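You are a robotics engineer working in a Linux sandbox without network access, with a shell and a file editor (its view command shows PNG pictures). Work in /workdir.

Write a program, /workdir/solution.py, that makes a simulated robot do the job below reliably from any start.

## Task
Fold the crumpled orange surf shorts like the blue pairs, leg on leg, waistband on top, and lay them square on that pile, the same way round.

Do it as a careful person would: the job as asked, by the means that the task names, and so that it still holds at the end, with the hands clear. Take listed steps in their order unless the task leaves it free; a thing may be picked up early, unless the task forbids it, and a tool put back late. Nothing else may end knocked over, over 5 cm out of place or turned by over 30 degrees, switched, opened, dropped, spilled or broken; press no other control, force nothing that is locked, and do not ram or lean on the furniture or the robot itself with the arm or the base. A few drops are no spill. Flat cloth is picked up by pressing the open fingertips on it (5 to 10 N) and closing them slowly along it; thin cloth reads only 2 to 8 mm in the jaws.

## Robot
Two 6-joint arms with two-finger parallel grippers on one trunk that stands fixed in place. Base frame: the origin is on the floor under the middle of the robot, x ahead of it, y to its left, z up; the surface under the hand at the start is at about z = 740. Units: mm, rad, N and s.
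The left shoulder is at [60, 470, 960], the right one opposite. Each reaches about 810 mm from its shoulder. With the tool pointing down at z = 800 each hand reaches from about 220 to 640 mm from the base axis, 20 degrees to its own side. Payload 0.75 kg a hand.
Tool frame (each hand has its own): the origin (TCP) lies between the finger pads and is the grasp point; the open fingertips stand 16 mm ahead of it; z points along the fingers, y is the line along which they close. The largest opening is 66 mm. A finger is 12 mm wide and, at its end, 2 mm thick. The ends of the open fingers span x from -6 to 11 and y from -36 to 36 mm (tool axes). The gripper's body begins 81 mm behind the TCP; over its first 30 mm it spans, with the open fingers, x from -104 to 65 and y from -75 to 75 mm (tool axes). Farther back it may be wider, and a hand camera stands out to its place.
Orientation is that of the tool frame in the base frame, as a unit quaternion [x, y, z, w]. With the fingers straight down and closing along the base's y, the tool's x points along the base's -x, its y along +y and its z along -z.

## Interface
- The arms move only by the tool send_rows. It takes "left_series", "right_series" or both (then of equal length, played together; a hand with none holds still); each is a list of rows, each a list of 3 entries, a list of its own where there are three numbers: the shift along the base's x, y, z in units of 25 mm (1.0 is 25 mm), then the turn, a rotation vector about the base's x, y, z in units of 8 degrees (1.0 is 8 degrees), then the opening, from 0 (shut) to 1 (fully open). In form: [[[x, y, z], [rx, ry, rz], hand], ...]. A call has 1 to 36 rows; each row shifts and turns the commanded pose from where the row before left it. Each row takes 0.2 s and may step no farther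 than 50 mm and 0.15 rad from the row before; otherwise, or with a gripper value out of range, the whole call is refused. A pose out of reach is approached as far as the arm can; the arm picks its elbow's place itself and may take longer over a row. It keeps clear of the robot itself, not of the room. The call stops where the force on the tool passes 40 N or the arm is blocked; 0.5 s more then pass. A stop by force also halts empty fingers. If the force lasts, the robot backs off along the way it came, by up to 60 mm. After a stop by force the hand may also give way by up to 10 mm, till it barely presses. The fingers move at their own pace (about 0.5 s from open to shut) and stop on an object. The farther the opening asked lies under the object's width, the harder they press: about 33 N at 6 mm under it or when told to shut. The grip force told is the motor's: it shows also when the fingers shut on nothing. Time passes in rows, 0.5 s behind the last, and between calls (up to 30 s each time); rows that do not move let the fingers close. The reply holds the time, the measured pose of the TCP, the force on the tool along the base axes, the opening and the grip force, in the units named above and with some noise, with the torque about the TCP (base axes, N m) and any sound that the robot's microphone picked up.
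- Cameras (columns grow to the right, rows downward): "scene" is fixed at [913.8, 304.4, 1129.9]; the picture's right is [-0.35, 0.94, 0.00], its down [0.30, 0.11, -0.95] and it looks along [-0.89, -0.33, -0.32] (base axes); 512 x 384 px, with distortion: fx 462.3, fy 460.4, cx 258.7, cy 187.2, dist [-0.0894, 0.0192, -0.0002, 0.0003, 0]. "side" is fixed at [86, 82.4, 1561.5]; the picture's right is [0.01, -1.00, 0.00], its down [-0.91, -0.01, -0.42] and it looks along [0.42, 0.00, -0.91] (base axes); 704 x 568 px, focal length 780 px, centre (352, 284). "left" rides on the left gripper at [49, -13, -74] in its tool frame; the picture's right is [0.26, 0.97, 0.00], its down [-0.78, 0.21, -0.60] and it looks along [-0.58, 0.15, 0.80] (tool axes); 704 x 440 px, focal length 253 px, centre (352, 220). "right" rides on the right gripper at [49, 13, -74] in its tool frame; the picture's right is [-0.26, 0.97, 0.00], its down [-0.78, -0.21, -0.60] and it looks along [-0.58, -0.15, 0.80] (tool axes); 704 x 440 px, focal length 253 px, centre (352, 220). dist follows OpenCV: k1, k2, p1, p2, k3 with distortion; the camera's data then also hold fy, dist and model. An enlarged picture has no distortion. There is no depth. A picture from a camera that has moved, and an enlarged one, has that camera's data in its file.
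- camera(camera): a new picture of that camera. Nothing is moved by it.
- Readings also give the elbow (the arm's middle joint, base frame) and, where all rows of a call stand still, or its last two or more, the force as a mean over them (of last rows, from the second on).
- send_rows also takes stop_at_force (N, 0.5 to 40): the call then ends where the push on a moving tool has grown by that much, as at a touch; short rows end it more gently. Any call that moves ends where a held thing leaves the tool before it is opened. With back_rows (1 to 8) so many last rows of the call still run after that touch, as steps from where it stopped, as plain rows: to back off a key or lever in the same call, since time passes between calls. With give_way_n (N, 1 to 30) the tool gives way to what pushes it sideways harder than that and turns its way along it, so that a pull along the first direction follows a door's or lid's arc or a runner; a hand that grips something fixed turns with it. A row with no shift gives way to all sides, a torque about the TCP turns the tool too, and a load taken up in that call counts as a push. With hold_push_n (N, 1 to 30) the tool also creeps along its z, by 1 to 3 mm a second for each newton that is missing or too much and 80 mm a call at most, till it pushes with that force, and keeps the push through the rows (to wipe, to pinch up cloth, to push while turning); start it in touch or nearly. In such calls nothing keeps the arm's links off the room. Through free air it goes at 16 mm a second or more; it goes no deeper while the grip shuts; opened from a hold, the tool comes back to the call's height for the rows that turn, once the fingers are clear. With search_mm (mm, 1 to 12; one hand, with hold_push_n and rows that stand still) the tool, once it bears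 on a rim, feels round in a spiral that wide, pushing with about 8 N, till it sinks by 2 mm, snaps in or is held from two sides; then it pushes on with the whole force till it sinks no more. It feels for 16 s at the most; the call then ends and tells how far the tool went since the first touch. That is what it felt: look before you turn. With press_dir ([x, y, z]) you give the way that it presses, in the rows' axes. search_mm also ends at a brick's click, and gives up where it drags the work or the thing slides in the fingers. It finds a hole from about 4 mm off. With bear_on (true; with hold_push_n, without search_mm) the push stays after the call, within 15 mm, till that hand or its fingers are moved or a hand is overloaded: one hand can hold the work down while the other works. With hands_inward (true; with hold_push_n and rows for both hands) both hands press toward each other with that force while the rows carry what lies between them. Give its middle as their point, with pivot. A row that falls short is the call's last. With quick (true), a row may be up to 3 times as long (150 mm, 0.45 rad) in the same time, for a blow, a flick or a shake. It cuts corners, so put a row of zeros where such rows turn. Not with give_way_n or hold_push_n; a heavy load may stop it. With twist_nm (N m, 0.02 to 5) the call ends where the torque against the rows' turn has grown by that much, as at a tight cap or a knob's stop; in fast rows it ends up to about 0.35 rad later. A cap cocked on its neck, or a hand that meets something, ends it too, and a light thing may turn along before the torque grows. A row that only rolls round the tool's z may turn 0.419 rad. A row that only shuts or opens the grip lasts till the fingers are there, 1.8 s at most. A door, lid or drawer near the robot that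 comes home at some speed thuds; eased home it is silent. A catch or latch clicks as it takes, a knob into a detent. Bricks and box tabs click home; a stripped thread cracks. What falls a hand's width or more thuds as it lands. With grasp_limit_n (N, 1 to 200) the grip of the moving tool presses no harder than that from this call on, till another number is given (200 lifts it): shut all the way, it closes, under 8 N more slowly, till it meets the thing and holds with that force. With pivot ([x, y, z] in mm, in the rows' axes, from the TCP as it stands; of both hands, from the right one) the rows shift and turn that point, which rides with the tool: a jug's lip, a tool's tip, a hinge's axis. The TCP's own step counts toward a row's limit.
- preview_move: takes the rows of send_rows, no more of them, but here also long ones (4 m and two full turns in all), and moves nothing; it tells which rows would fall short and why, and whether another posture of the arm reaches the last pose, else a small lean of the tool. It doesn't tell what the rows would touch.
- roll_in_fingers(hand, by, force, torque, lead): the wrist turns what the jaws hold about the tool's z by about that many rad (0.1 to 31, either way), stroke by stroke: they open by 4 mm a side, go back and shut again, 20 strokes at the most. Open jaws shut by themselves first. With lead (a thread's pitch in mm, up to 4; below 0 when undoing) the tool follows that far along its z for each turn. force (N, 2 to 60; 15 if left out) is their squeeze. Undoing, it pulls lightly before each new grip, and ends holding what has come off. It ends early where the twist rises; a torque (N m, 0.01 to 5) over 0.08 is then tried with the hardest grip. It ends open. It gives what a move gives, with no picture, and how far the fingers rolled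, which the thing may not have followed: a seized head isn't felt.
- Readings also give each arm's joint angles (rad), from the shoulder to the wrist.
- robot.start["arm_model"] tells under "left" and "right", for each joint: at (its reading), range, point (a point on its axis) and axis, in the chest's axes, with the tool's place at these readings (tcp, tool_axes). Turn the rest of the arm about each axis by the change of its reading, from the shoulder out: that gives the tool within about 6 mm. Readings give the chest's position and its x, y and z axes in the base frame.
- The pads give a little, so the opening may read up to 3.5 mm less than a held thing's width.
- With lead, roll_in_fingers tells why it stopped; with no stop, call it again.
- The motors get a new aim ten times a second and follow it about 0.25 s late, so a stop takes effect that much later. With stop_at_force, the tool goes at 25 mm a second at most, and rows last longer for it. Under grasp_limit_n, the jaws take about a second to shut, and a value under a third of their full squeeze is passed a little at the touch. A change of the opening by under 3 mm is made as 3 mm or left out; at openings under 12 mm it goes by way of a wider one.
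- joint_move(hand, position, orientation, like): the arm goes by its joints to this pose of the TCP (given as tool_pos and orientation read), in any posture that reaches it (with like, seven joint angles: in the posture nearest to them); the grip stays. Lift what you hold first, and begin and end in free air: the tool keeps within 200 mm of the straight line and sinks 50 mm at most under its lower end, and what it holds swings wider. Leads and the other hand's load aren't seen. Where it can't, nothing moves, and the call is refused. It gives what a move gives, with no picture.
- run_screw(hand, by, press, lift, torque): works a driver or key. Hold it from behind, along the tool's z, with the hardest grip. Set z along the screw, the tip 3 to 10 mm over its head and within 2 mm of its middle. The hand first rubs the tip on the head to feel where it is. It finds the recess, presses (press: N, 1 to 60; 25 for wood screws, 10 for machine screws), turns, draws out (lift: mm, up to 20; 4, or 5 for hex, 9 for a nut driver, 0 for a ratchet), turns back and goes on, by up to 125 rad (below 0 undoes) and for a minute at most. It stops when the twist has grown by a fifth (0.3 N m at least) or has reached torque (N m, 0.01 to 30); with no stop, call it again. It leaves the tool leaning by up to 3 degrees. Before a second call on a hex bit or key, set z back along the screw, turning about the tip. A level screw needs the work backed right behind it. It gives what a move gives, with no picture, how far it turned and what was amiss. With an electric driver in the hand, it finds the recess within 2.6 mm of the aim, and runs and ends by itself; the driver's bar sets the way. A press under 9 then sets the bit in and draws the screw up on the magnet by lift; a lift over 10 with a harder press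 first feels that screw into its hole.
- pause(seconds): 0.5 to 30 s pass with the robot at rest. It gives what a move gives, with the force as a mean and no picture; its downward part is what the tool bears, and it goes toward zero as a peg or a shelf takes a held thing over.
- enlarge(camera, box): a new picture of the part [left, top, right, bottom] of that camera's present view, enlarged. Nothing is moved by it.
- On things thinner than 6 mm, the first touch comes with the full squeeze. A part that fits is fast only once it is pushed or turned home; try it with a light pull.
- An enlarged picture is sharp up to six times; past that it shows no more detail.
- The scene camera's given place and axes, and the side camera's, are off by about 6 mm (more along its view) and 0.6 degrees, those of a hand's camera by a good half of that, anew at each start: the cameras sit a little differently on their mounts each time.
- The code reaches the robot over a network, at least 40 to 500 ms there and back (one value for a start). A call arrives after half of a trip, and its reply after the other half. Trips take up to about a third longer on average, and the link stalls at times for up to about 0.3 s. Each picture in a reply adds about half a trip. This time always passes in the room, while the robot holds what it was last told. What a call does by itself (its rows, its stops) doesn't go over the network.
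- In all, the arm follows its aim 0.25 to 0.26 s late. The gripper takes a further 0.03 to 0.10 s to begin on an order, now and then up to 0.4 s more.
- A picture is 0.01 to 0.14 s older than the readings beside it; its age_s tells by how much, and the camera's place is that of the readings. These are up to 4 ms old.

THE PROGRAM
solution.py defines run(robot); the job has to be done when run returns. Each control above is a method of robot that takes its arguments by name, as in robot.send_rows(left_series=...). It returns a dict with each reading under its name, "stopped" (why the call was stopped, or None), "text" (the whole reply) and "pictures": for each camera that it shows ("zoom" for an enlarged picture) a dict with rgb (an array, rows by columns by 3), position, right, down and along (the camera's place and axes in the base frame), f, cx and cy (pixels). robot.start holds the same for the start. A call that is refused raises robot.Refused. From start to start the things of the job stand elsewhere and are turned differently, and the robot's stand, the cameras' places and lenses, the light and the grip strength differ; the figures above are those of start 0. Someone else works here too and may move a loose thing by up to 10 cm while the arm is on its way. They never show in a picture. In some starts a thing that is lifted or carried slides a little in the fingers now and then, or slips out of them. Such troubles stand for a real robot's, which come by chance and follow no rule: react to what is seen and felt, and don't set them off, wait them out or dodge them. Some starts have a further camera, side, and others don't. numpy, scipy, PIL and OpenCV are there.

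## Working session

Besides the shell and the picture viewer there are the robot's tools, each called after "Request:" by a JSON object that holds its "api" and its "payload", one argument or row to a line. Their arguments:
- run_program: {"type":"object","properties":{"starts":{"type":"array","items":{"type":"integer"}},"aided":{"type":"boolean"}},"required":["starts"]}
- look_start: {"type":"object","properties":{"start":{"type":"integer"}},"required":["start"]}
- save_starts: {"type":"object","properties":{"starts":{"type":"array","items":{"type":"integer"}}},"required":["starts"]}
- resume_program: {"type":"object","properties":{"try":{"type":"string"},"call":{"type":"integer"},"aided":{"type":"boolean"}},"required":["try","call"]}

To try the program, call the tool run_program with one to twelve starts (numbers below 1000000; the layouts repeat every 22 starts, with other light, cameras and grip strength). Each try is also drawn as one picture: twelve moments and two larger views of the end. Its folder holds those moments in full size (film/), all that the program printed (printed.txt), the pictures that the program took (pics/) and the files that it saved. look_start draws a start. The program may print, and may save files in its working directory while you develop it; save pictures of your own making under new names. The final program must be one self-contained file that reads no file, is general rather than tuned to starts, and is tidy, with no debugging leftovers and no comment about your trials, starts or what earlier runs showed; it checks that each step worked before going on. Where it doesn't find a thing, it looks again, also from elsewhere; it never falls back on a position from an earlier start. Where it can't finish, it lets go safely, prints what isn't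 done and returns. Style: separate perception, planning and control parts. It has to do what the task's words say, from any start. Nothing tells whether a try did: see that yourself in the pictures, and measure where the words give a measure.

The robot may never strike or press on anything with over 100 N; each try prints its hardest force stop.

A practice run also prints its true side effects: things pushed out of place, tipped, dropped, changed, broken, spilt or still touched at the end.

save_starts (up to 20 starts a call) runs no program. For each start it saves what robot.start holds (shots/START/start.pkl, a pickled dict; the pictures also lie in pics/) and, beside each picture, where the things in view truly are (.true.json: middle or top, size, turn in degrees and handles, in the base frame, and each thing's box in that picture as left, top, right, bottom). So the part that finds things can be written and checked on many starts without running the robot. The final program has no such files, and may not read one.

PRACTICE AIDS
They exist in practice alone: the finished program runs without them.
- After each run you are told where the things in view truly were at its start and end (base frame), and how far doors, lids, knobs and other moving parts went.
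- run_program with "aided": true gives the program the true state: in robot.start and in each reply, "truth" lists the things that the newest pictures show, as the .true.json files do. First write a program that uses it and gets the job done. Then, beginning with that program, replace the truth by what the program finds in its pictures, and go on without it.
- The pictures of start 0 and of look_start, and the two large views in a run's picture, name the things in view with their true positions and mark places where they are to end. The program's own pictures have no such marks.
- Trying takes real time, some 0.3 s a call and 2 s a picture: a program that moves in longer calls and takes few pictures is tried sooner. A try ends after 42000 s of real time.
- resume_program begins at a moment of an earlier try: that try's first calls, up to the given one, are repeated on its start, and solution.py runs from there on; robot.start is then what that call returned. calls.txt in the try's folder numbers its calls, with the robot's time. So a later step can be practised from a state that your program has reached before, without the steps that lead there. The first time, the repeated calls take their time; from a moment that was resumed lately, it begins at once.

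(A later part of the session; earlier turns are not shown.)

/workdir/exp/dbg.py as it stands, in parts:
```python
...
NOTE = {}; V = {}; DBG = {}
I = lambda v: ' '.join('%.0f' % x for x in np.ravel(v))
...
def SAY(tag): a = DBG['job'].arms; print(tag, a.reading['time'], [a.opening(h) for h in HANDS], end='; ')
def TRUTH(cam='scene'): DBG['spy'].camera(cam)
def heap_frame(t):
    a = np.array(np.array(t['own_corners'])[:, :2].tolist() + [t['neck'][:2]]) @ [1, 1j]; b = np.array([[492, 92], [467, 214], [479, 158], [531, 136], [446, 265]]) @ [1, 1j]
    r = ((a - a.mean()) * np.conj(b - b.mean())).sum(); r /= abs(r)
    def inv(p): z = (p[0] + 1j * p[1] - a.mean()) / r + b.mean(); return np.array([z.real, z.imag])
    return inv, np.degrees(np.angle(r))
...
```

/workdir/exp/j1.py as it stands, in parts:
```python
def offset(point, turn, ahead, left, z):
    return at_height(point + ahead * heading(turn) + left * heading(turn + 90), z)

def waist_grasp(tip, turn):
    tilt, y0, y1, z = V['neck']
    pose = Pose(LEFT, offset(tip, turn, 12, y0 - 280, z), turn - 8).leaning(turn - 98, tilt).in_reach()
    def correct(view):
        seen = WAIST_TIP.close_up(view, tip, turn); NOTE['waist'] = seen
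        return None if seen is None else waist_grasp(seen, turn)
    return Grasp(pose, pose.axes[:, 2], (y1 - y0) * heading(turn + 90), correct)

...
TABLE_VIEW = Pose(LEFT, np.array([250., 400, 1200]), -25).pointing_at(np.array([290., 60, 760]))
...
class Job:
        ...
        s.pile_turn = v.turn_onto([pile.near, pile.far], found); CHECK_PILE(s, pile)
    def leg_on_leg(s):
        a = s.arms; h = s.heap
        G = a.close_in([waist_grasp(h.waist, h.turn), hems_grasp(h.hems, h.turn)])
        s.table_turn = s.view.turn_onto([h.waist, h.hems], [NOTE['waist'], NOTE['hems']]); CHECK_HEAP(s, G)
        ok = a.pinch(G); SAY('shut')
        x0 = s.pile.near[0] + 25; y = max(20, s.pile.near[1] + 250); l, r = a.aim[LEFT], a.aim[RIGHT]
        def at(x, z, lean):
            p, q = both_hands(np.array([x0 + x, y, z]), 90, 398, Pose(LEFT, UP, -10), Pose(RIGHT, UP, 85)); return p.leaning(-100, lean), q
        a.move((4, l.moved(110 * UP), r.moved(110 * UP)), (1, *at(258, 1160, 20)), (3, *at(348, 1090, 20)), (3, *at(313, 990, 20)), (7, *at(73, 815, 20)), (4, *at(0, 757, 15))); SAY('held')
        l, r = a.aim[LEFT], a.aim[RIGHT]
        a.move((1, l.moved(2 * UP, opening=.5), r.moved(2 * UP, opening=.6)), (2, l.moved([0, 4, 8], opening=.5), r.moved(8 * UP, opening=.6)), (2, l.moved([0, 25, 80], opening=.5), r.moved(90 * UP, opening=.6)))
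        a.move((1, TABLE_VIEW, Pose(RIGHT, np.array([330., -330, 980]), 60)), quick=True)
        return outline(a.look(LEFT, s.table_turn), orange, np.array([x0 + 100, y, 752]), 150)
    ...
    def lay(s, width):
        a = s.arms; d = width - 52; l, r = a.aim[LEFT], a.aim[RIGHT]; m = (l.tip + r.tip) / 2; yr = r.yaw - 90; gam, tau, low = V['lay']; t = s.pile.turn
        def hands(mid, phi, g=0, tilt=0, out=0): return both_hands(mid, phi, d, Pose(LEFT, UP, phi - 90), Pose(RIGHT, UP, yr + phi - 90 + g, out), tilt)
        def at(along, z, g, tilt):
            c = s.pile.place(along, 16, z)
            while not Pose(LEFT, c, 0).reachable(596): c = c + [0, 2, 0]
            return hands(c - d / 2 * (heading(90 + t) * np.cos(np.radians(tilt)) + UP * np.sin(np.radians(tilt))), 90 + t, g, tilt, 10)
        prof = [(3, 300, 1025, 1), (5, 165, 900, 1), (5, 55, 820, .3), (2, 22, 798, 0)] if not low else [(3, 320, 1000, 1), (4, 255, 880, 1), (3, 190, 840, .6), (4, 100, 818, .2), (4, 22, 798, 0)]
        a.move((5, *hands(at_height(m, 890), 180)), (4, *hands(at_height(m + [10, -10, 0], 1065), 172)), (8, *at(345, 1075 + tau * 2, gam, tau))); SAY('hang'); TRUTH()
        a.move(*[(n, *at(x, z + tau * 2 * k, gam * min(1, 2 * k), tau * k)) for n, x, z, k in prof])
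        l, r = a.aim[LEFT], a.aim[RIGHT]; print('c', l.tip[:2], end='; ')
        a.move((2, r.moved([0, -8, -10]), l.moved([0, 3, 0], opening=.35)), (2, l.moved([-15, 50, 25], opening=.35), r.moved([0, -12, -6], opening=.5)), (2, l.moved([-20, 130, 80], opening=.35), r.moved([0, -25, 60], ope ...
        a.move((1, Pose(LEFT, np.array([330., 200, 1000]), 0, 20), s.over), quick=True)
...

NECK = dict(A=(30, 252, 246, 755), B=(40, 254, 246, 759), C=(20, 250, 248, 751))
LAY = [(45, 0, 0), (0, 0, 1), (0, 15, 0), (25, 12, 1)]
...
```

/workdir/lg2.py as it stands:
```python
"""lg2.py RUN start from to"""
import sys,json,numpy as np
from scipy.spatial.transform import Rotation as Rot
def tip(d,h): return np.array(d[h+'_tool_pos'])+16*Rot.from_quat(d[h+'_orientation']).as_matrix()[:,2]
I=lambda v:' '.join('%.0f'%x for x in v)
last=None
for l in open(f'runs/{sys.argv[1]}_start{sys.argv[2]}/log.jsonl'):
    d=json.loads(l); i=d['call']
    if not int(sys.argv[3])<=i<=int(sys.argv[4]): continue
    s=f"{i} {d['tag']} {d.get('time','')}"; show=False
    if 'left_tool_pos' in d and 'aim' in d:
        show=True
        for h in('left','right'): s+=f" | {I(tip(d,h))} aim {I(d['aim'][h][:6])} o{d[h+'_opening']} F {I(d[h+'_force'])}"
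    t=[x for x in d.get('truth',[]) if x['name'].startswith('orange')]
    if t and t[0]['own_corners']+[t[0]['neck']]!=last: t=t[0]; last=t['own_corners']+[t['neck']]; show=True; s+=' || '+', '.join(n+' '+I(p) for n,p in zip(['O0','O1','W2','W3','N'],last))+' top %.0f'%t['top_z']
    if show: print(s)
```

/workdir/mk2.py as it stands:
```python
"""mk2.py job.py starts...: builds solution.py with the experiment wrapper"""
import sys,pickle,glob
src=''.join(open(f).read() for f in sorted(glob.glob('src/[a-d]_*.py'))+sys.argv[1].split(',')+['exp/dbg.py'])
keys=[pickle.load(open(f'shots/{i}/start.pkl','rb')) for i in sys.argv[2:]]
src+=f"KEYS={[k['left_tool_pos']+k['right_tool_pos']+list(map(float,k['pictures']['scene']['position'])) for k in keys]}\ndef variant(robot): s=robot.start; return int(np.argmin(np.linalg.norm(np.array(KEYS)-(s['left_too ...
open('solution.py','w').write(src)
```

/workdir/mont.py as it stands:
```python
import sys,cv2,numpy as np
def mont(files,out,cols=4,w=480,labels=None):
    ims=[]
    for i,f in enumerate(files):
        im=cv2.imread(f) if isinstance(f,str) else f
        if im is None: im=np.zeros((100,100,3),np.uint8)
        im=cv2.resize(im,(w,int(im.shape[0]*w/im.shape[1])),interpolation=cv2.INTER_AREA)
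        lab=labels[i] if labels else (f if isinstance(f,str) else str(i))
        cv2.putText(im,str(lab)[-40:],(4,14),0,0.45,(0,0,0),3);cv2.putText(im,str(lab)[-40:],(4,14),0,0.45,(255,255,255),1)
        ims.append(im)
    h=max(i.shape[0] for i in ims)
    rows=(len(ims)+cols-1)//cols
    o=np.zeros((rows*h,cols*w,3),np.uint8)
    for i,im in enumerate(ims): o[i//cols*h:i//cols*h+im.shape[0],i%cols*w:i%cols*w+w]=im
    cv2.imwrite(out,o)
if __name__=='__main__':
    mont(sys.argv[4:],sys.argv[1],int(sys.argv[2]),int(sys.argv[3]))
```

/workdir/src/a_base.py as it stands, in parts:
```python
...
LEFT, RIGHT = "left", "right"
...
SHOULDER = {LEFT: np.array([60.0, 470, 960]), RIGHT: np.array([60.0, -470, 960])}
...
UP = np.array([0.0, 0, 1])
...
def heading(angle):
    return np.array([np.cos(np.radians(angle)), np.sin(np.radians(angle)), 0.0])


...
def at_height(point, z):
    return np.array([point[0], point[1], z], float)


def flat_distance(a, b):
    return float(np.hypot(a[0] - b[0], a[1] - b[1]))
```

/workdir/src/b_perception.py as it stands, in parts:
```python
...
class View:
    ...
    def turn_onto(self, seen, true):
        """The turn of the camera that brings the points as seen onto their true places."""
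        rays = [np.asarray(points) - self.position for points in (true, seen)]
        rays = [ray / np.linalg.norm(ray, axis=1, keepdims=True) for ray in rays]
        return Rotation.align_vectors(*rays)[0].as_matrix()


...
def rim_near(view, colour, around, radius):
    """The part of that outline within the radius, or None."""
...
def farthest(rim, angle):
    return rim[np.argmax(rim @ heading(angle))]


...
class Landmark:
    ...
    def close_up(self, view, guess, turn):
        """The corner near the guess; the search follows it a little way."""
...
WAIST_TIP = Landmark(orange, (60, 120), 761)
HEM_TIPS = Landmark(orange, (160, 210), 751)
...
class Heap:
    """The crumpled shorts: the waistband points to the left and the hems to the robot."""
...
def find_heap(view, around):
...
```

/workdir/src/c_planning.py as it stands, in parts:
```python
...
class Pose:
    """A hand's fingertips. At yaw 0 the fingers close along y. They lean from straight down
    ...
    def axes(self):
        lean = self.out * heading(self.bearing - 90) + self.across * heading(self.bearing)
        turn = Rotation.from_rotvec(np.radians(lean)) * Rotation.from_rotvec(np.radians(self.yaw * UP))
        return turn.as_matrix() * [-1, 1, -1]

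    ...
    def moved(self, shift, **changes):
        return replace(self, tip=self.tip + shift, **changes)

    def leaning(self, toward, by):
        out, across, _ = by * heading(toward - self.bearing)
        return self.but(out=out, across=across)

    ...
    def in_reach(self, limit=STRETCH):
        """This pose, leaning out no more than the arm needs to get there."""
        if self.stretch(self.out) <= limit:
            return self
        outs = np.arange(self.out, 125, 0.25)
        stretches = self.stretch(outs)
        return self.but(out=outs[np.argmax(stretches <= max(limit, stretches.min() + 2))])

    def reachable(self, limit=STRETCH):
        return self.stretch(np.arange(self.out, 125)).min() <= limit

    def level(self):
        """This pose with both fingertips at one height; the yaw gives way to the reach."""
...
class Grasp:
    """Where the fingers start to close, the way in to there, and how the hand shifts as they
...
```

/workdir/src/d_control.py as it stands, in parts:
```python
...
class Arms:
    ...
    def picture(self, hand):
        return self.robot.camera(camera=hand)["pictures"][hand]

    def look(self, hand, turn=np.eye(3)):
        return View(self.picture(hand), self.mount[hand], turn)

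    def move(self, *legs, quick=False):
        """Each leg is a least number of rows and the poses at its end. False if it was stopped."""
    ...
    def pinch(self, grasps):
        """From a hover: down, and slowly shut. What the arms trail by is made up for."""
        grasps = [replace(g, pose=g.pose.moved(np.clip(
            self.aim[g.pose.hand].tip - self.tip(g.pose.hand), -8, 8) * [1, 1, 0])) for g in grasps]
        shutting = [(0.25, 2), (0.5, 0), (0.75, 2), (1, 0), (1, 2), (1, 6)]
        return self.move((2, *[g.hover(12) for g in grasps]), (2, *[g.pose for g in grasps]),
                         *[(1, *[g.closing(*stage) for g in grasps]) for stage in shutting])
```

View /workdir/tmp/m1.png

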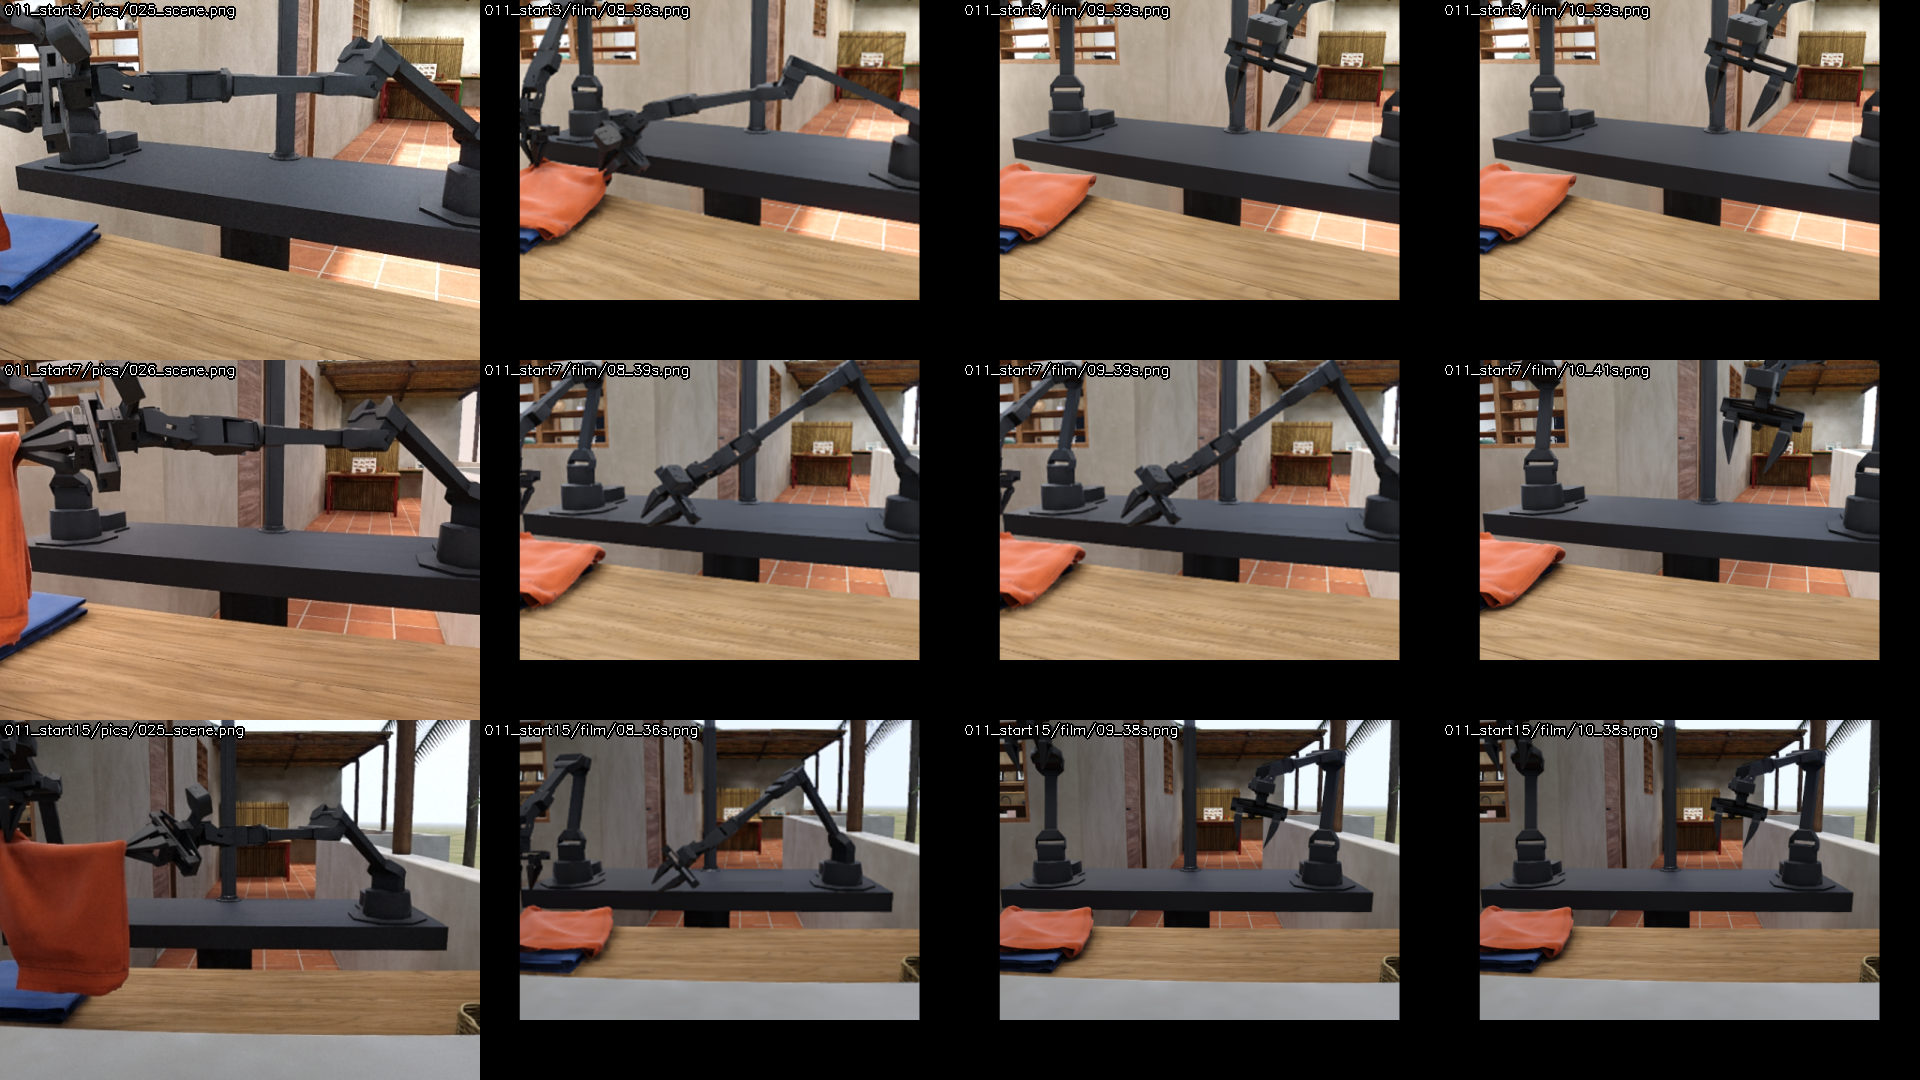

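```bash
cd /workdir; python - <<'E'
s=open('exp/j1.py').read()
s=s.replace('''    tilt, y0, y1, z = V['neck']
    pose = Pose(LEFT, offset(tip, turn, 12, y0 - 280, z), turn - 8).leaning(turn - 98, tilt).in_reach()
    def correct(view):
        seen = WAIST_TIP.close_up(view, tip, turn); NOTE['waist'] = seen
        return None if seen is None else waist_grasp(seen, turn)
    return Grasp(pose, pose.axes[:, 2], (y1 - y0) * heading(turn + 90), correct)''','''    yaw, x, y_in, y1, op, z = V['neck']; y0 = y_in + 33 * op if yaw == 0 else y1
    pose = Pose(LEFT, offset(tip, turn, x - 428.5, y0 - 280, z), turn - 5 + yaw, opening=op).in_reach()
    def correct(view):
        seen = WAIST_TIP.close_up(view, tip, turn)
        if seen is None: return None
        rim = rim_near(view, orange, seen, 70); side = heading(turn + 90); gap = (seen - farthest(rim, turn + 90)) @ side; NOTE['gap'] = gap
        seen = seen + (12 - gap) * side; NOTE['waist'] = seen
        return waist_grasp(seen, turn)
    return Grasp(pose, pose.axes[:, 2], (y1 - y0) * heading(turn + 90), correct)''')
s=s.replace('''    def leg_on_leg(s):
        a = s.arms; h = s.heap
''','''    def draw_nearer(s):
        a = s.arms; h = s.heap; found = []
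        for mark, g in ((HEM_TIPS, h.hems), (WAIST_TIP, h.waist)):
            a.move((1, Pose(LEFT, at_height(g, 880), 0).in_reach()), quick=True); found.append(mark.close_up(a.look(LEFT), g, h.turn))
        s.table_turn = s.view.turn_onto([h.hems, h.waist], found); h = s.heap = Heap(found[1], found[0])
        x = np.clip(h.hems[0], 300, 325); goal = np.array([x, -470 + np.sqrt(585 ** 2 - (x - 60) ** 2), h.hems[2]]); shift = goal - h.hems
        px, py, z = V['drag']; p = Pose(LEFT, offset(h.hems, h.turn, px - 283, py - 86, z), 90).level(); q = p.moved(shift).level(); n = int(np.linalg.norm(shift) / 20) + 1
        t0 = DBG['spy'].tr; a.move((1, p.moved(130 * UP)), quick=True)
        a.move((2, p.moved(50 * UP)), (4, p), (n, q), (1, q.moved(4 * UP)), (3, q.moved(90 * UP))); a.move((1, TABLE_VIEW), quick=True)
        s.view = a.look(LEFT, s.table_turn); s.heap = find_heap(s.view, offset(goal, h.turn, 160, 40, 0)); TRUTH('side' if 'side' in s.robot.start['pictures'] else 'scene')
        t1 = DBG['spy'].tr; inv0, a0 = heap_frame(t0); inv1, a1 = heap_frame(t1); pts = lambda t: t['own_corners'] + [t['neck']]
        print('drag', I(shift[:2]), 'moved', I((np.array(t1['neck']) - t0['neck'])[:2]), 'turn %.0f' % (a1 - a0), 'warp', ', '.join(I(inv1(q) - inv0(p)) for p, q in zip(pts(t0), pts(t1))), end='; '); DBG['t0'] = t1
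    def leg_on_leg(s):
        if flat_distance(s.heap.hems, SHOULDER[RIGHT]) > 600 and V['drag']: s.draw_nearer()
        a = s.arms; h = s.heap
''')
s=s.replace("ok = a.pinch(G); SAY('shut')","print('gap %.0f' % NOTE['gap'], end=' '); ok = a.pinch(G); SAY('shut'); a.picture(LEFT)")
s=s.replace("90, 398, Pose","90, V['span'], Pose")
s=s.replace("reachable(596)","reachable(590)").replace("(5, 55, 820, .3), (2, 22, 798, 0)]","(5, 70, 820, .3), (2, 42, 798, 0)]").replace("(4, 22, 798, 0)]","(4, 42, 798, 0)]")
s=s[:s.index("NECK = dict")]+'''NECK = dict(A=(0, 440, 240, 244, .8, 740), B=(0, 440, 232, 246, .9, 746), C=(0, 440, 246, 248, .7, 736), D=(90, 438, 0, 250, 1, 738))
LAY = [(45, 0, 0), (0, 0, 1), (0, 15, 0), (25, 12, 1)]
def variant_values(k):
    return dict(neck=NECK['ABCDABCDABAB'[k]], lvl=26, rake=(0, 14), u=258, lay=LAY[[0, 1, 2, 3, 1, 2, 3, 0, 2, 3, 0, 1][k]], span=[398, 420][k // 4 % 2],
                drag=None if k < 8 else [(430, 100, 737), (460, 70, 737)][(k - 8) // 2])
'''
open('exp/j2.py','w').write(s)
d=open('src/c_planning.py').read(); open('src/c_planning.py','w').write(d)
E
cat dry4.py | head -70; python mk2.py exp/j2.py 0 3 5 7 11 12 15 16 2 20 13 19; timeout 300 python dry4.py 0 20 2>&1 | tail -20
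```

```text
"""dry run of solution.py against a kinematic stub that draws flat outlines"""
import sys,pickle,json,numpy as np,os,importlib.util,cv2,time
from scipy.spatial.transform import Rotation as Rot
sys.path.insert(0,'/workdir/exp'); import lib2
AX=np.array([[0.2565,0.9666,0.0],[-0.775,0.2062,-0.5974],[-0.5776,0.1525,0.8021]])
HEAP=[(455,264,768),(442,266,765),(415,270,768),(385,222,750),(330,175,745),(355,140,745),(305,135,750),(290,103,752),(300,88,750),(290,72,752),(300,60,750),(385,-10,760),(470,0,750),(572,-22,745),(604,78,742),(500,200,750)]
PILE=[(-139,158),(139,158),(139,-27),(61,-60),(61,-158),(-139,-110)]
class Stub:
    class Refused(Exception): pass
    def __init__(s,i):
        s.start=pickle.load(open(f'/workdir/shots/{i}/start.pkl','rb')); T=s.start['truth']=[t for c in ('side','scene','right') for t in json.load(open(f'/workdir/shots/{i}/pics/000_{c}.true.json'))['things']]; s.s=dict(s.start); s.s.pop('arm_model')
        s.t=[t for t in T if t['name'].startswith('orange')][0]; f,a=lib2.heap_frame(s.t); s.cloth=np.array([[*f(x,y),z] for x,y,z in HEAP])
        b=[t for t in T if 'blue' in t['name'] and t['centre'][2]>758] or [dict(name='blue',centre=[436,-410,764],yaw=-89)]; T+=b; s.pile=np.array([[x+b[0]['centre'][0],y+b[0]['centre'][1],768] for x,y in PILE]); s.k=0
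        s.fing={h:(np.asarray(s.start['pictures'][h]['rgb']).max(2)<70)&(np.arange(440)[:,None]>135) for h in('left','right')}; s.n=0
    def send_rows(s,**k):
        s.s=dict(s.s); n=0; s.n+=1; was=s.s['left_opening']
        for h in('left','right'):
            J=[]
            for r in k.get(h+'_series',[]):
                m=3 if k.get('quick') else 1
                assert np.linalg.norm(r[0])*25<=50*m and np.radians(np.linalg.norm(r[1])*8)<=.15*m and 0<=r[2]<=1
                p=np.array(s.s[h+'_tool_pos'])+np.array(r[0])*25; s.s[h+'_tool_pos']=p.tolist(); R=Rot.from_rotvec(np.radians(r[1])*8)*Rot.from_quat(s.s[h+'_orientation'])
                s.s[h+'_orientation']=R.as_quat().tolist(); s.s[h+'_opening']=max(5,r[2]*66); w,j=lib2.joints(h,p,R.as_matrix()); J.append([w,*j])
            n=max(n,len(J)); J=np.array(J)
            if len(J) and (J[:,0].max()>598.5 or np.abs(np.diff(J[:,1],prepend=J[0,1])).max()>(45 if k.get('quick') else 25) or J[:,2].max()>120 or np.abs(J[:,3]).max()>165): print('\n  PLAN',s.n,h,'reach %.0f'%J[:,0].max(),'q4',J[:,1].round(),'q5',J[:,2].min().round(),J[:,2].max().round(),'q6',J[:,3].min().round(),J[:,3].max().round())
        assert n<=36
        if was<6 and s.s['left_opening']>6:
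            s.k+=1; x,y,_=s.s['left_tool_pos']
            if y>100 and s.k==1: y-=5; s.cloth=np.array([(x-28,y,750),(x+160,y,750),(x+240,y-200,750),(x+245,y-440,750),(x-28,y-430,750)]); s.t=dict(s.t,own_corners=[[0,0,0]]*4,neck=[x,y,750])
            else: s.cloth=s.pile*[1,1,0]+[-15,20,782]
        s.s['time']=round(s.s['time']+n*.2+.7,1); return s.s
    def camera(s,camera):
        s.s['time']+=.3
        if camera not in('left','right'): return dict(truth=[s.t])
        R=Rot.from_quat(s.s[camera+'_orientation']).as_matrix(); m=np.array([1,1 if camera=='left' else -1,1]); A=AX*m*np.array([[m[1]],[1],[1]])@R.T; c=np.array(s.s[camera+'_tool_pos'])+R@(np.array([48.8,-12.8,-73.6])*m)
        im=np.full((440,704,3),(165,125,85),np.uint8)
        for V,col in((s.pile,(40,80,170)),(s.cloth,(200,85,40))):
            X=np.concatenate([np.linspace(a,b,30) for a,b in zip(V,np.roll(V,-1,0))]); d=(X-c)@A.T; u=d[:,:2]/np.maximum(d[:,2:],5)*252.9+[351.5,219.5]; cv2.fillPoly(im,[np.round(u).astype(np.int32)],col)
        im[s.fing[camera]]=30
        if os.environ.get('SAVE'): cv2.imwrite(f'dry_{s.n}_{camera}.png',im[:,:,::-1])
        return dict(truth=[s.t],pictures={camera:dict(rgb=im,position=c,right=A[0],down=A[1],along=A[2],f=252.9,cx=352,cy=220)})
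sp=importlib.util.spec_from_file_location('sol','/workdir/solution.py'); m=importlib.util.module_from_spec(sp); sys.modules['sol']=m; sp.loader.exec_module(m)
os.chdir('/workdir/tmp')
for i in sys.argv[1:]:
    print('\n== start',i); t=time.process_time(); m.run(Stub(int(i))); print('cpu %.1f'%(time.process_time()-t))

== start 0
variant 0; pile err 0 4 , -1 -0 cam 2; heap turn err -1 wide 10 -8 , 4 -6 close 9 -0 , -4 0 lean 6 -8; gap 9 shut 17.8 [5, 5]; held 25.0 [5, 5]; dO 0 dW 0; top err 3 CH 289 555 -12; CH 294.0 558.0; shut 36.9 [5, 5]; hang 42.4 [5, 5]; c [ 336. -246.]; 
seen -18 268 -21 298 | O0 -290 -259, O1 -290 -259, W2 -290 -259, W3 -290 -259, N 34 -497 box 4 -334, 282 -227, 315 -326, 138 -524 top 825 t 50.5; cpu 0.9

== start 20
variant 9; pile err 8 -4 , 7 -8 cam 2; drag 14 -159 moved 0 0 turn 0 warp 0 0, 0 0, 0 0, 0 0, 0 0; heap turn err -1 wide 4 -1 , -2 -3 close 3 2 , 6 -6 lean 50 0; gap 9 shut 30.5 [5, 5]; held 38.3 [5, 5]; dO 0 dW 0; top err 1 CH 311 582 58; CH 300.0 582.0; shut 50.0 [5, 5]; hang 55.5 [5, 5]; c [ 344. -174.]; 
seen -18 266 -20 292 | O0 -292 -159, O1 -292 -159, W2 -292 -159, W3 -292 -159, N 41 -469 box 5 -359, 237 -179, 301 -263, 195 -506 top 825 t 63.8; cpu 1.1
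```

Request:
{"api": "run_program", "payload": {
  "starts": [0,3,5,7,11,12,15,16,2,20,13,19],
  "aided": true
}}

```text
start 0: the program ran to its end; ended at 31 s after 26 calls; force stops 0; side effects: none; picture: runs/014_start0/film.png
truly, at the start (base frame, mm): orange surf shorts middle [443.0, 123.0, 767.0], its own corners (two of the hem, then the upper outer ends) [[492.0, 92.0, 741.0], [467.0, 214.0, 741.0], [479.0, 158.0, 753.0], [531.0, 136.0, 741.0]], the middle of its top edge [446.0, 265.0, 773.0], 24% lying open; folded blue shorts middle [436.0, -410.0, 764.0], turned -89.0 degrees; folded blue shorts middle [428.0, -413.0, 748.0], turned -91.0 degrees
truly, at the end (base frame, mm): orange surf shorts middle [505.0, -149.0, 765.0], its own corners (two of the hem, then the upper outer ends) [[514.0, -220.0, 786.0], [512.0, -238.0, 754.0], [660.0, -141.0, 745.0], [578.0, -96.0, 742.0]], the middle of its top edge [489.0, -229.0, 741.0], 23% lying open; folded blue shorts middle [436.0, -410.0, 764.0], turned -89.0 degrees; folded blue shorts middle [428.0, -413.0, 748.0], turned -91.0 degrees
variant 0; pile err -3 -0 , -8 0 cam 6; heap turn err -1 wide -2 14 , 0 25 close -2 5 , 3 -10 lean 4 -5; gap 5 shut 19.5 [0.0, 4.2]; held 26.9 [0.0, 3.5]; dO 37 dW 94;

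start 3: the program ran to its end; ended at 27 s after 26 calls; force stops 0; side effects: none; picture: runs/014_start3/film.png
truly, at the start (base frame, mm): orange surf shorts middle [474.0, 66.0, 767.0], its own corners (two of the hem, then the upper outer ends) [[513.0, 24.0, 741.0], [522.0, 148.0, 741.0], [519.0, 90.0, 753.0], [562.0, 54.0, 741.0]], the middle of its top edge [516.0, 203.0, 773.0], 24% lying open; folded blue shorts middle [436.0, -360.0, 764.0], turned -89.0 degrees; folded blue shorts middle [428.0, -363.0, 748.0], turned -91.0 degrees
truly, at the end (base frame, mm): orange surf shorts middle [504.0, -100.0, 766.0], its own corners (two of the hem, then the upper outer ends) [[530.0, -199.0, 767.0], [525.0, -200.0, 755.0], [551.0, -101.0, 741.0], [587.0, -34.0, 741.0]], the middle of its top edge [487.0, 29.0, 766.0], 25% lying open; folded blue shorts middle [436.0, -360.0, 764.0], turned -89.0 degrees; folded blue shorts middle [428.0, -363.0, 748.0], turned -91.0 degrees
variant 1; pile err -6 16 , -0 12 cam 3; heap turn err 0 wide -25 23 , -16 35 close -1 5 , -9 -0 lean 4 -9; gap 6 shut 16.0 [0.0, 3.9]; held 23.4 [0.0, 3.1]; dO 13 dW 76;

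start 5: the program ran to its end; ended at 30 s after 26 calls; force stops 0; side effects: none; picture: runs/014_start5/film.png
truly, at the start (base frame, mm): orange surf shorts middle [480.0, 6.0, 767.0], its own corners (two of the hem, then the upper outer ends) [[526.0, -30.0, 741.0], [514.0, 94.0, 741.0], [520.0, 37.0, 753.0], [570.0, 9.0, 741.0]], the middle of its top edge [499.0, 147.0, 773.0], 24% lying open; folded blue shorts middle [436.0, -410.0, 764.0], turned -89.0 degrees; folded blue shorts middle [428.0, -413.0, 748.0], turned -91.0 degrees
truly, at the end (base frame, mm): orange surf shorts middle [497.0, -159.0, 768.0], its own corners (two of the hem, then the upper outer ends) [[491.0, -217.0, 743.0], [484.0, -231.0, 741.0], [543.0, -129.0, 741.0], [580.0, -85.0, 748.0]], the middle of its top edge [435.0, -115.0, 742.0], 21% lying open; folded blue shorts middle [436.0, -410.0, 764.0], turned -89.0 degrees; folded blue shorts middle [428.0, -413.0, 748.0], turned -91.0 degrees
variant 2; pile err -5 11 , -3 4 cam 3; heap turn err -3 wide -16 7 , -17 24 close -2 6 , -4 4 lean 0 -0; gap 5 shut 18.3 [0.0, 4.6]; held 25.8 [0.0, 3.8]; dO 16 dW 57;

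start 7: the program ran to its end; ended at 31 s after 26 calls; force stops 0; side effects: none; picture: runs/014_start7/film.png
truly, at the start (base frame, mm): orange surf shorts middle [488.0, 18.0, 767.0], its own corners (two of the hem, then the upper outer ends) [[536.0, -14.0, 741.0], [515.0, 108.0, 741.0], [525.0, 51.0, 753.0], [576.0, 28.0, 741.0]], the middle of its top edge [496.0, 160.0, 773.0], 24% lying open; folded blue shorts middle [436.0, -410.0, 764.0], turned -89.0 degrees; folded blue shorts middle [428.0, -413.0, 748.0], turned -91.0 degrees
truly, at the end (base frame, mm): orange surf shorts middle [348.0, 70.0, 758.0], its own corners (two of the hem, then the upper outer ends) [[515.0, -178.0, 741.0], [439.0, 50.0, 741.0], [346.0, 159.0, 746.0], [427.0, 175.0, 760.0]], the middle of its top edge [290.0, 239.0, 788.0], 41% lying open; folded blue shorts middle [436.0, -410.0, 764.0], turned -89.0 degrees; folded blue shorts middle [428.0, -413.0, 748.0], turned -91.0 degrees
variant 3; pile err 10 2 , 3 -7 cam 4; heap turn err 3 wide -9 -22 , -3 -36 close -4 11 , 2 -3 lean 0 -0; gap 11 shut 19.0 [4.5, 5.8]; held 26.8 [4.6, 5.4]; dO 240 dW 83;

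start 11: the program ran to its end; ended at 28 s after 26 calls; force stops 0; side effects: none; picture: runs/014_start11/film.png
truly, at the start (base frame, mm): orange surf shorts middle [469.0, 63.0, 767.0], its own corners (two of the hem, then the upper outer ends) [[505.0, 19.0, 741.0], [520.0, 143.0, 741.0], [514.0, 85.0, 753.0], [556.0, 48.0, 741.0]], the middle of its top edge [516.0, 198.0, 773.0], 24% lying open; folded blue shorts middle [436.0, -410.0, 764.0], turned -89.0 degrees; folded blue shorts middle [428.0, -413.0, 748.0], turned -91.0 degrees
truly, at the end (base frame, mm): orange surf shorts middle [529.0, -163.0, 761.0], its own corners (two of the hem, then the upper outer ends) [[480.0, -178.0, 748.0], [480.0, -188.0, 741.0], [561.0, -200.0, 744.0], [644.0, -226.0, 741.0]], the middle of its top edge [724.0, -144.0, 769.0], 26% lying open; folded blue shorts middle [436.0, -410.0, 764.0], turned -89.0 degrees; folded blue shorts middle [428.0, -413.0, 748.0], turned -91.0 degrees
variant 4; pile err -0 6 , -1 2 cam 2; heap turn err 4 wide -1 12 , 17 9 close -2 0 , 0 -8 lean 4 -7; gap 5 shut 17.4 [0.0, 4.9]; held 24.9 [0.0, 4.2]; dO 12 dW 87;

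start 12: the program ran to its end; ended at 56 s after 39 calls; force stops 0; side effects: none; picture: runs/014_start12/film.png
truly, at the start (base frame, mm): orange surf shorts middle [491.0, 3.0, 767.0], its own corners (two of the hem, then the upper outer ends) [[534.0, -34.0, 741.0], [529.0, 90.0, 741.0], [532.0, 32.0, 753.0], [580.0, 2.0, 741.0]], the middle of its top edge [517.0, 144.0, 773.0], 24% lying open; folded blue shorts middle [436.0, -410.0, 764.0], turned -89.0 degrees; folded blue shorts middle [428.0, -413.0, 748.0], turned -91.0 degrees
truly, at the end (base frame, mm): orange surf shorts middle [464.0, -253.0, 771.0], its own corners (two of the hem, then the upper outer ends) [[436.0, -405.0, 782.0], [591.0, -127.0, 741.0], [625.0, -157.0, 789.0], [579.0, -346.0, 807.0]], the middle of its top edge [545.0, -172.0, 785.0], 40% lying open
variant 5; pile err 14 13 , 10 -3 cam 2; heap turn err -2 wide 37 -17 , 30 -10 close 0 -4 , 1 6 lean 0 -0; gap 7 shut 20.6 [3.2, 5.3]; held 28.4 [3.0, 5.1]; dO 36 dW 20; top err 11 CH 300 553 -22; CH 291.0 549.0; shut 41.5 [3.2, 8.1]; hang 47.3 [3.0, 3.0]; c [ 349. -239.]; 
seen 13 322 -147 230 | O0 139 154, O1 299 -122, W2 332 -91, W3 283 97, N 252 -78 box 10 208, 317 128, 360 -99, 154 -181 top 818 t 55.5;

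start 15: the program ran to its end; ended at 27 s after 26 calls; force stops 0; side effects: none; picture: runs/014_start15/film.png
truly, at the start (base frame, mm): orange surf shorts middle [465.0, 72.0, 767.0], its own corners (two of the hem, then the upper outer ends) [[511.0, 37.0, 741.0], [497.0, 160.0, 741.0], [504.0, 103.0, 753.0], [554.0, 77.0, 741.0]], the middle of its top edge [481.0, 213.0, 773.0], 24% lying open; folded blue shorts middle [436.0, -410.0, 764.0], turned -89.0 degrees; folded blue shorts middle [428.0, -413.0, 748.0], turned -91.0 degrees
truly, at the end (base frame, mm): orange surf shorts middle [528.0, -173.0, 767.0], its own corners (two of the hem, then the upper outer ends) [[485.0, -191.0, 748.0], [453.0, -177.0, 741.0], [607.0, -231.0, 742.0], [652.0, -193.0, 741.0]], the middle of its top edge [653.0, -81.0, 766.0], 23% lying open; folded blue shorts middle [436.0, -410.0, 764.0], turned -89.0 degrees; folded blue shorts middle [428.0, -413.0, 748.0], turned -91.0 degrees
variant 6; pile err 6 3 , 3 -2 cam 2; heap turn err 2 wide -21 -12 , -14 -16 close -3 7 , 3 -1 lean 0 -0; gap 6 shut 15.7 [0.0, 7.6]; held 22.9 [0.0, 6.8]; dO 36 dW 59;

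start 16: the program ran to its end; ended at 28 s after 26 calls; force stops 0; side effects: none; picture: runs/014_start16/film.png
truly, at the start (base frame, mm): orange surf shorts middle [455.0, 94.0, 767.0], its own corners (two of the hem, then the upper outer ends) [[507.0, 70.0, 741.0], [468.0, 187.0, 741.0], [487.0, 133.0, 753.0], [541.0, 117.0, 741.0]], the middle of its top edge [441.0, 236.0, 773.0], 24% lying open; folded blue shorts middle [436.0, -410.0, 764.0], turned -89.0 degrees; folded blue shorts middle [428.0, -413.0, 748.0], turned -91.0 degrees
truly, at the end (base frame, mm): orange surf shorts middle [340.0, 100.0, 758.0], its own corners (two of the hem, then the upper outer ends) [[507.0, -159.0, 752.0], [442.0, 44.0, 741.0], [330.0, 188.0, 768.0], [411.0, 223.0, 750.0]], the middle of its top edge [300.0, 283.0, 778.0], 42% lying open; folded blue shorts middle [436.0, -410.0, 764.0], turned -89.0 degrees; folded blue shorts middle [428.0, -413.0, 748.0], turned -91.0 degrees
variant 7; pile err 6 -0 , 1 -5 cam 3; heap turn err -2 wide 26 -13 , 18 -6 close 3 -1 , 1 -1 lean 0 -0; gap 8 shut 16.5 [6.0, 6.4]; held 24.1 [5.3, 5.9]; dO 213 dW 88;

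start 2: the program ran to its end; ended at 53 s after 36 calls; force stops 0; side effects: none; picture: runs/014_start2/film.png
truly, at the start (base frame, mm): orange surf shorts middle [464.0, 117.0, 767.0], its own corners (two of the hem, then the upper outer ends) [[495.0, 68.0, 741.0], [526.0, 189.0, 741.0], [512.0, 132.0, 753.0], [549.0, 90.0, 741.0]], the middle of its top edge [529.0, 244.0, 773.0], 24% lying open; folded blue shorts middle [436.0, -410.0, 764.0], turned -89.0 degrees; folded blue shorts middle [428.0, -413.0, 748.0], turned -91.0 degrees; shallow washing basket middle [770.0, 550.0, 775.0], turned -90.0 degrees
truly, at the end (base frame, mm): orange surf shorts middle [536.0, -155.0, 763.0], its own corners (two of the hem, then the upper outer ends) [[494.0, -182.0, 752.0], [449.0, -224.0, 741.0], [653.0, -64.0, 742.0], [564.0, -176.0, 741.0]], the middle of its top edge [668.0, -246.0, 745.0], 27% lying open; folded blue shorts middle [436.0, -410.0, 764.0], turned -89.0 degrees; folded blue shorts middle [428.0, -413.0, 748.0], turned -91.0 degrees
variant 8; pile err 13 4 , 6 -7 cam 4; drag 0 -96 moved -3 -70 turn 9 warp -3 5, -3 0, -5 2, 8 -1, 4 -6; heap turn err -3 wide 6 4 , 3 18 close 1 4 , -6 14 lean 4 -9; gap 5 shut 39.0 [0.0, 5.7]; !31 t=43.6 right hand out of reach, row 16 (row 16: the arm is stretched; short by 5.0 mm and 0.017 rad); held 48.0 [0.0, 4.5]; dO 63 dW 143;

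start 20: the program ran to its end; ended at 40 s after 35 calls; force stops 0; side effects: none; picture: runs/014_start20/film.png
truly, at the start (base frame, mm): orange surf shorts middle [452.0, 207.0, 767.0], its own corners (two of the hem, then the upper outer ends) [[488.0, 163.0, 741.0], [503.0, 286.0, 741.0], [497.0, 229.0, 753.0], [539.0, 191.0, 741.0]], the middle of its top edge [500.0, 341.0, 773.0], 24% lying open; folded blue shorts middle [436.0, -310.0, 764.0], turned -89.0 degrees; folded blue shorts middle [428.0, -313.0, 748.0], turned -91.0 degrees
truly, at the end (base frame, mm): orange surf shorts middle [525.0, -56.0, 767.0], its own corners (two of the hem, then the upper outer ends) [[511.0, -36.0, 743.0], [522.0, -54.0, 789.0], [511.0, -33.0, 742.0], [560.0, 15.0, 741.0]], the middle of its top edge [478.0, 108.0, 769.0], 22% lying open; folded blue shorts middle [436.0, -310.0, 764.0], turned -89.0 degrees; folded blue shorts middle [428.0, -313.0, 748.0], turned -91.0 degrees
variant 9; pile err -0 4 , -2 -1 cam 2; drag 12 -165 moved 18 -150 turn 5 warp -4 6, -3 -0, -2 -2, 6 1, 3 -4; heap turn err -4 wide 3 -2 , -6 16 close 1 5 , -10 7 lean 3 -7; gap 5 shut 29.2 [0.0, 4.0]; held 36.6 [0.0, 1.8]; dO 51 dW 69;

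start 13: the program crashed; ended at 28 s after 25 calls; force stops 0; side effects: none; picture: runs/014_start13/film.png
truly, at the start (base frame, mm): orange surf shorts middle [498.0, 135.0, 767.0], its own corners (two of the hem, then the upper outer ends) [[531.0, 88.0, 741.0], [556.0, 210.0, 741.0], [545.0, 153.0, 753.0], [584.0, 112.0, 741.0]], the middle of its top edge [557.0, 265.0, 774.0], 24% lying open; folded blue shorts middle [486.0, -360.0, 764.0], turned -89.0 degrees; folded blue shorts middle [478.0, -363.0, 748.0], turned -91.0 degrees
truly, at the end (base frame, mm): orange surf shorts middle [506.0, 122.0, 766.0], its own corners (two of the hem, then the upper outer ends) [[517.0, 86.0, 741.0], [555.0, 210.0, 741.0], [548.0, 154.0, 752.0], [586.0, 114.0, 741.0]], the middle of its top edge [548.0, 266.0, 777.0], 26% lying open
variant 10; pile err 8 9 , 0 -1 cam 2; drag 79 -234 moved -9 1 turn 0 warp -9 -6, 3 1, 6 3, 5 4, -5 -1; Traceback (most recent call last):
  File "<frozen runpy>", line 203, in _run_module_as_main
  File "<frozen runpy>", line 88, in _run_code
  File "solution.py", line 603, in run
    job = Job(SPY(robot)); DEBUG(job); job.survey(); rim = job.leg_on_leg()
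                                                           ~~~~~~~~~~~~~~^^
  File "solution.py", line 571, in leg_on_leg
    s.table_turn = s.view.turn_onto([h.waist, h.hems], [NOTE['waist'], NOTE['hems']]); CHECK_HEAP(s, G)
                                                        ~~~~^^^^^^^^^
KeyError: 'waist'

start 19: the program ran to its end; ended at 37 s after 35 calls; force stops 0; side effects: none; picture: runs/014_start19/film.png
truly, at the start (base frame, mm): orange surf shorts middle [452.0, 200.0, 767.0], its own corners (two of the hem, then the upper outer ends) [[504.0, 173.0, 741.0], [469.0, 293.0, 741.0], [486.0, 237.0, 753.0], [539.0, 219.0, 741.0]], the middle of its top edge [445.0, 342.0, 773.0], 24% lying open; folded blue shorts middle [436.0, -310.0, 764.0], turned -89.0 degrees; folded blue shorts middle [428.0, -313.0, 748.0], turned -91.0 degrees
truly, at the end (base frame, mm): orange surf shorts middle [503.0, -49.0, 764.0], its own corners (two of the hem, then the upper outer ends) [[525.0, -146.0, 780.0], [520.0, -165.0, 796.0], [549.0, 47.0, 743.0], [519.0, 91.0, 756.0]], the middle of its top edge [414.0, -57.0, 747.0], 22% lying open; folded blue shorts middle [436.0, -310.0, 764.0], turned -89.0 degrees; folded blue shorts middle [428.0, -313.0, 748.0], turned -91.0 degrees
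variant 11; pile err -0 20 , 4 9 cam 3; drag 0 -90 moved 16 -75 turn 2 warp -6 3, -1 -2, -4 -3, 9 5, 2 -3; heap turn err -4 wide 6 1 , -2 18 close 2 4 , -16 21 lean 11 -12; gap 5 shut 26.7 [0.0, 4.2]; held 33.7 [0.0, 4.0]; dO 25 dW 53;
```

```bash
cd /workdir; python - <<'E'
from tools import *
ims=[];labs=[]
for s in (0,3,5,12,7,16):
    R=f'runs/014_start{s}'; F=sorted(glob.glob(R+'/pics/*left.png'))
    for f in F[-3:-1] if s!=12 else F[3:5]:
        ims.append(cv2.imread(f)[0:300,150:560]); labs.append(f[5:])
mont(ims,'tmp/m1.png',4,480,labs)
E
python lg2.py 014 0 15 22 | cut -c1-110;python lg2.py 014 3 15 22 | cut -c1-110
```

```text
15 cam left  || O0 492 92 741, O1 467 214 741, W2 479 158 753, W3 531 136 741, N 446 265 773 top 825
17 move 16.1 | 442 275 787 aim 441 273 782 -6 0 0 o52.0 F 1 0 1 | 319 70 778 aim 316 74 775 14 3 -3 o65.9 F 0 
18 cam left  || O0 492 92 741, O1 467 214 741, W2 479 158 753, W3 531 136 741, N 446 263 764 top 822
19 cam right  || O0 492 92 741, O1 467 214 741, W2 479 158 753, W3 531 135 741, N 446 263 764 top 822
20 move 19.5 | 431 254 742 aim 436 247 746 -6 0 0 o0.0 F -2 2 -1 | 312 73 741 aim 308 81 739 14 4 -5 o4.2 F -4
22 move 26.9 | 316 222 760 aim 316 219 757 -10 8 -12 o0.0 F 2 0 -1 | 318 -184 762 aim 316 -179 757 85 0 0 o3.5
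15 cam left  || O0 513 24 741, O1 522 148 741, W2 519 90 753, W3 562 54 741, N 516 203 773 top 825
17 move 13.1 | 512 211 791 aim 512 208 788 -21 0 0 o59.1 F 1 -2 2 | 325 78 778 aim 328 80 775 -1 8 -16 o66.1 F
20 move 16.0 | 503 195 747 aim 505 187 752 -21 0 0 o0.0 F -4 3 0 | 325 79 745 aim 328 75 739 -1 4 -9 o3.9 F 2 
22 move 23.4 | 315 264 762 aim 313 261 757 -10 7 -13 o0.0 F 2 -1 -0 | 315 -142 758 aim 313 -137 757 85 0 0 o3.
```

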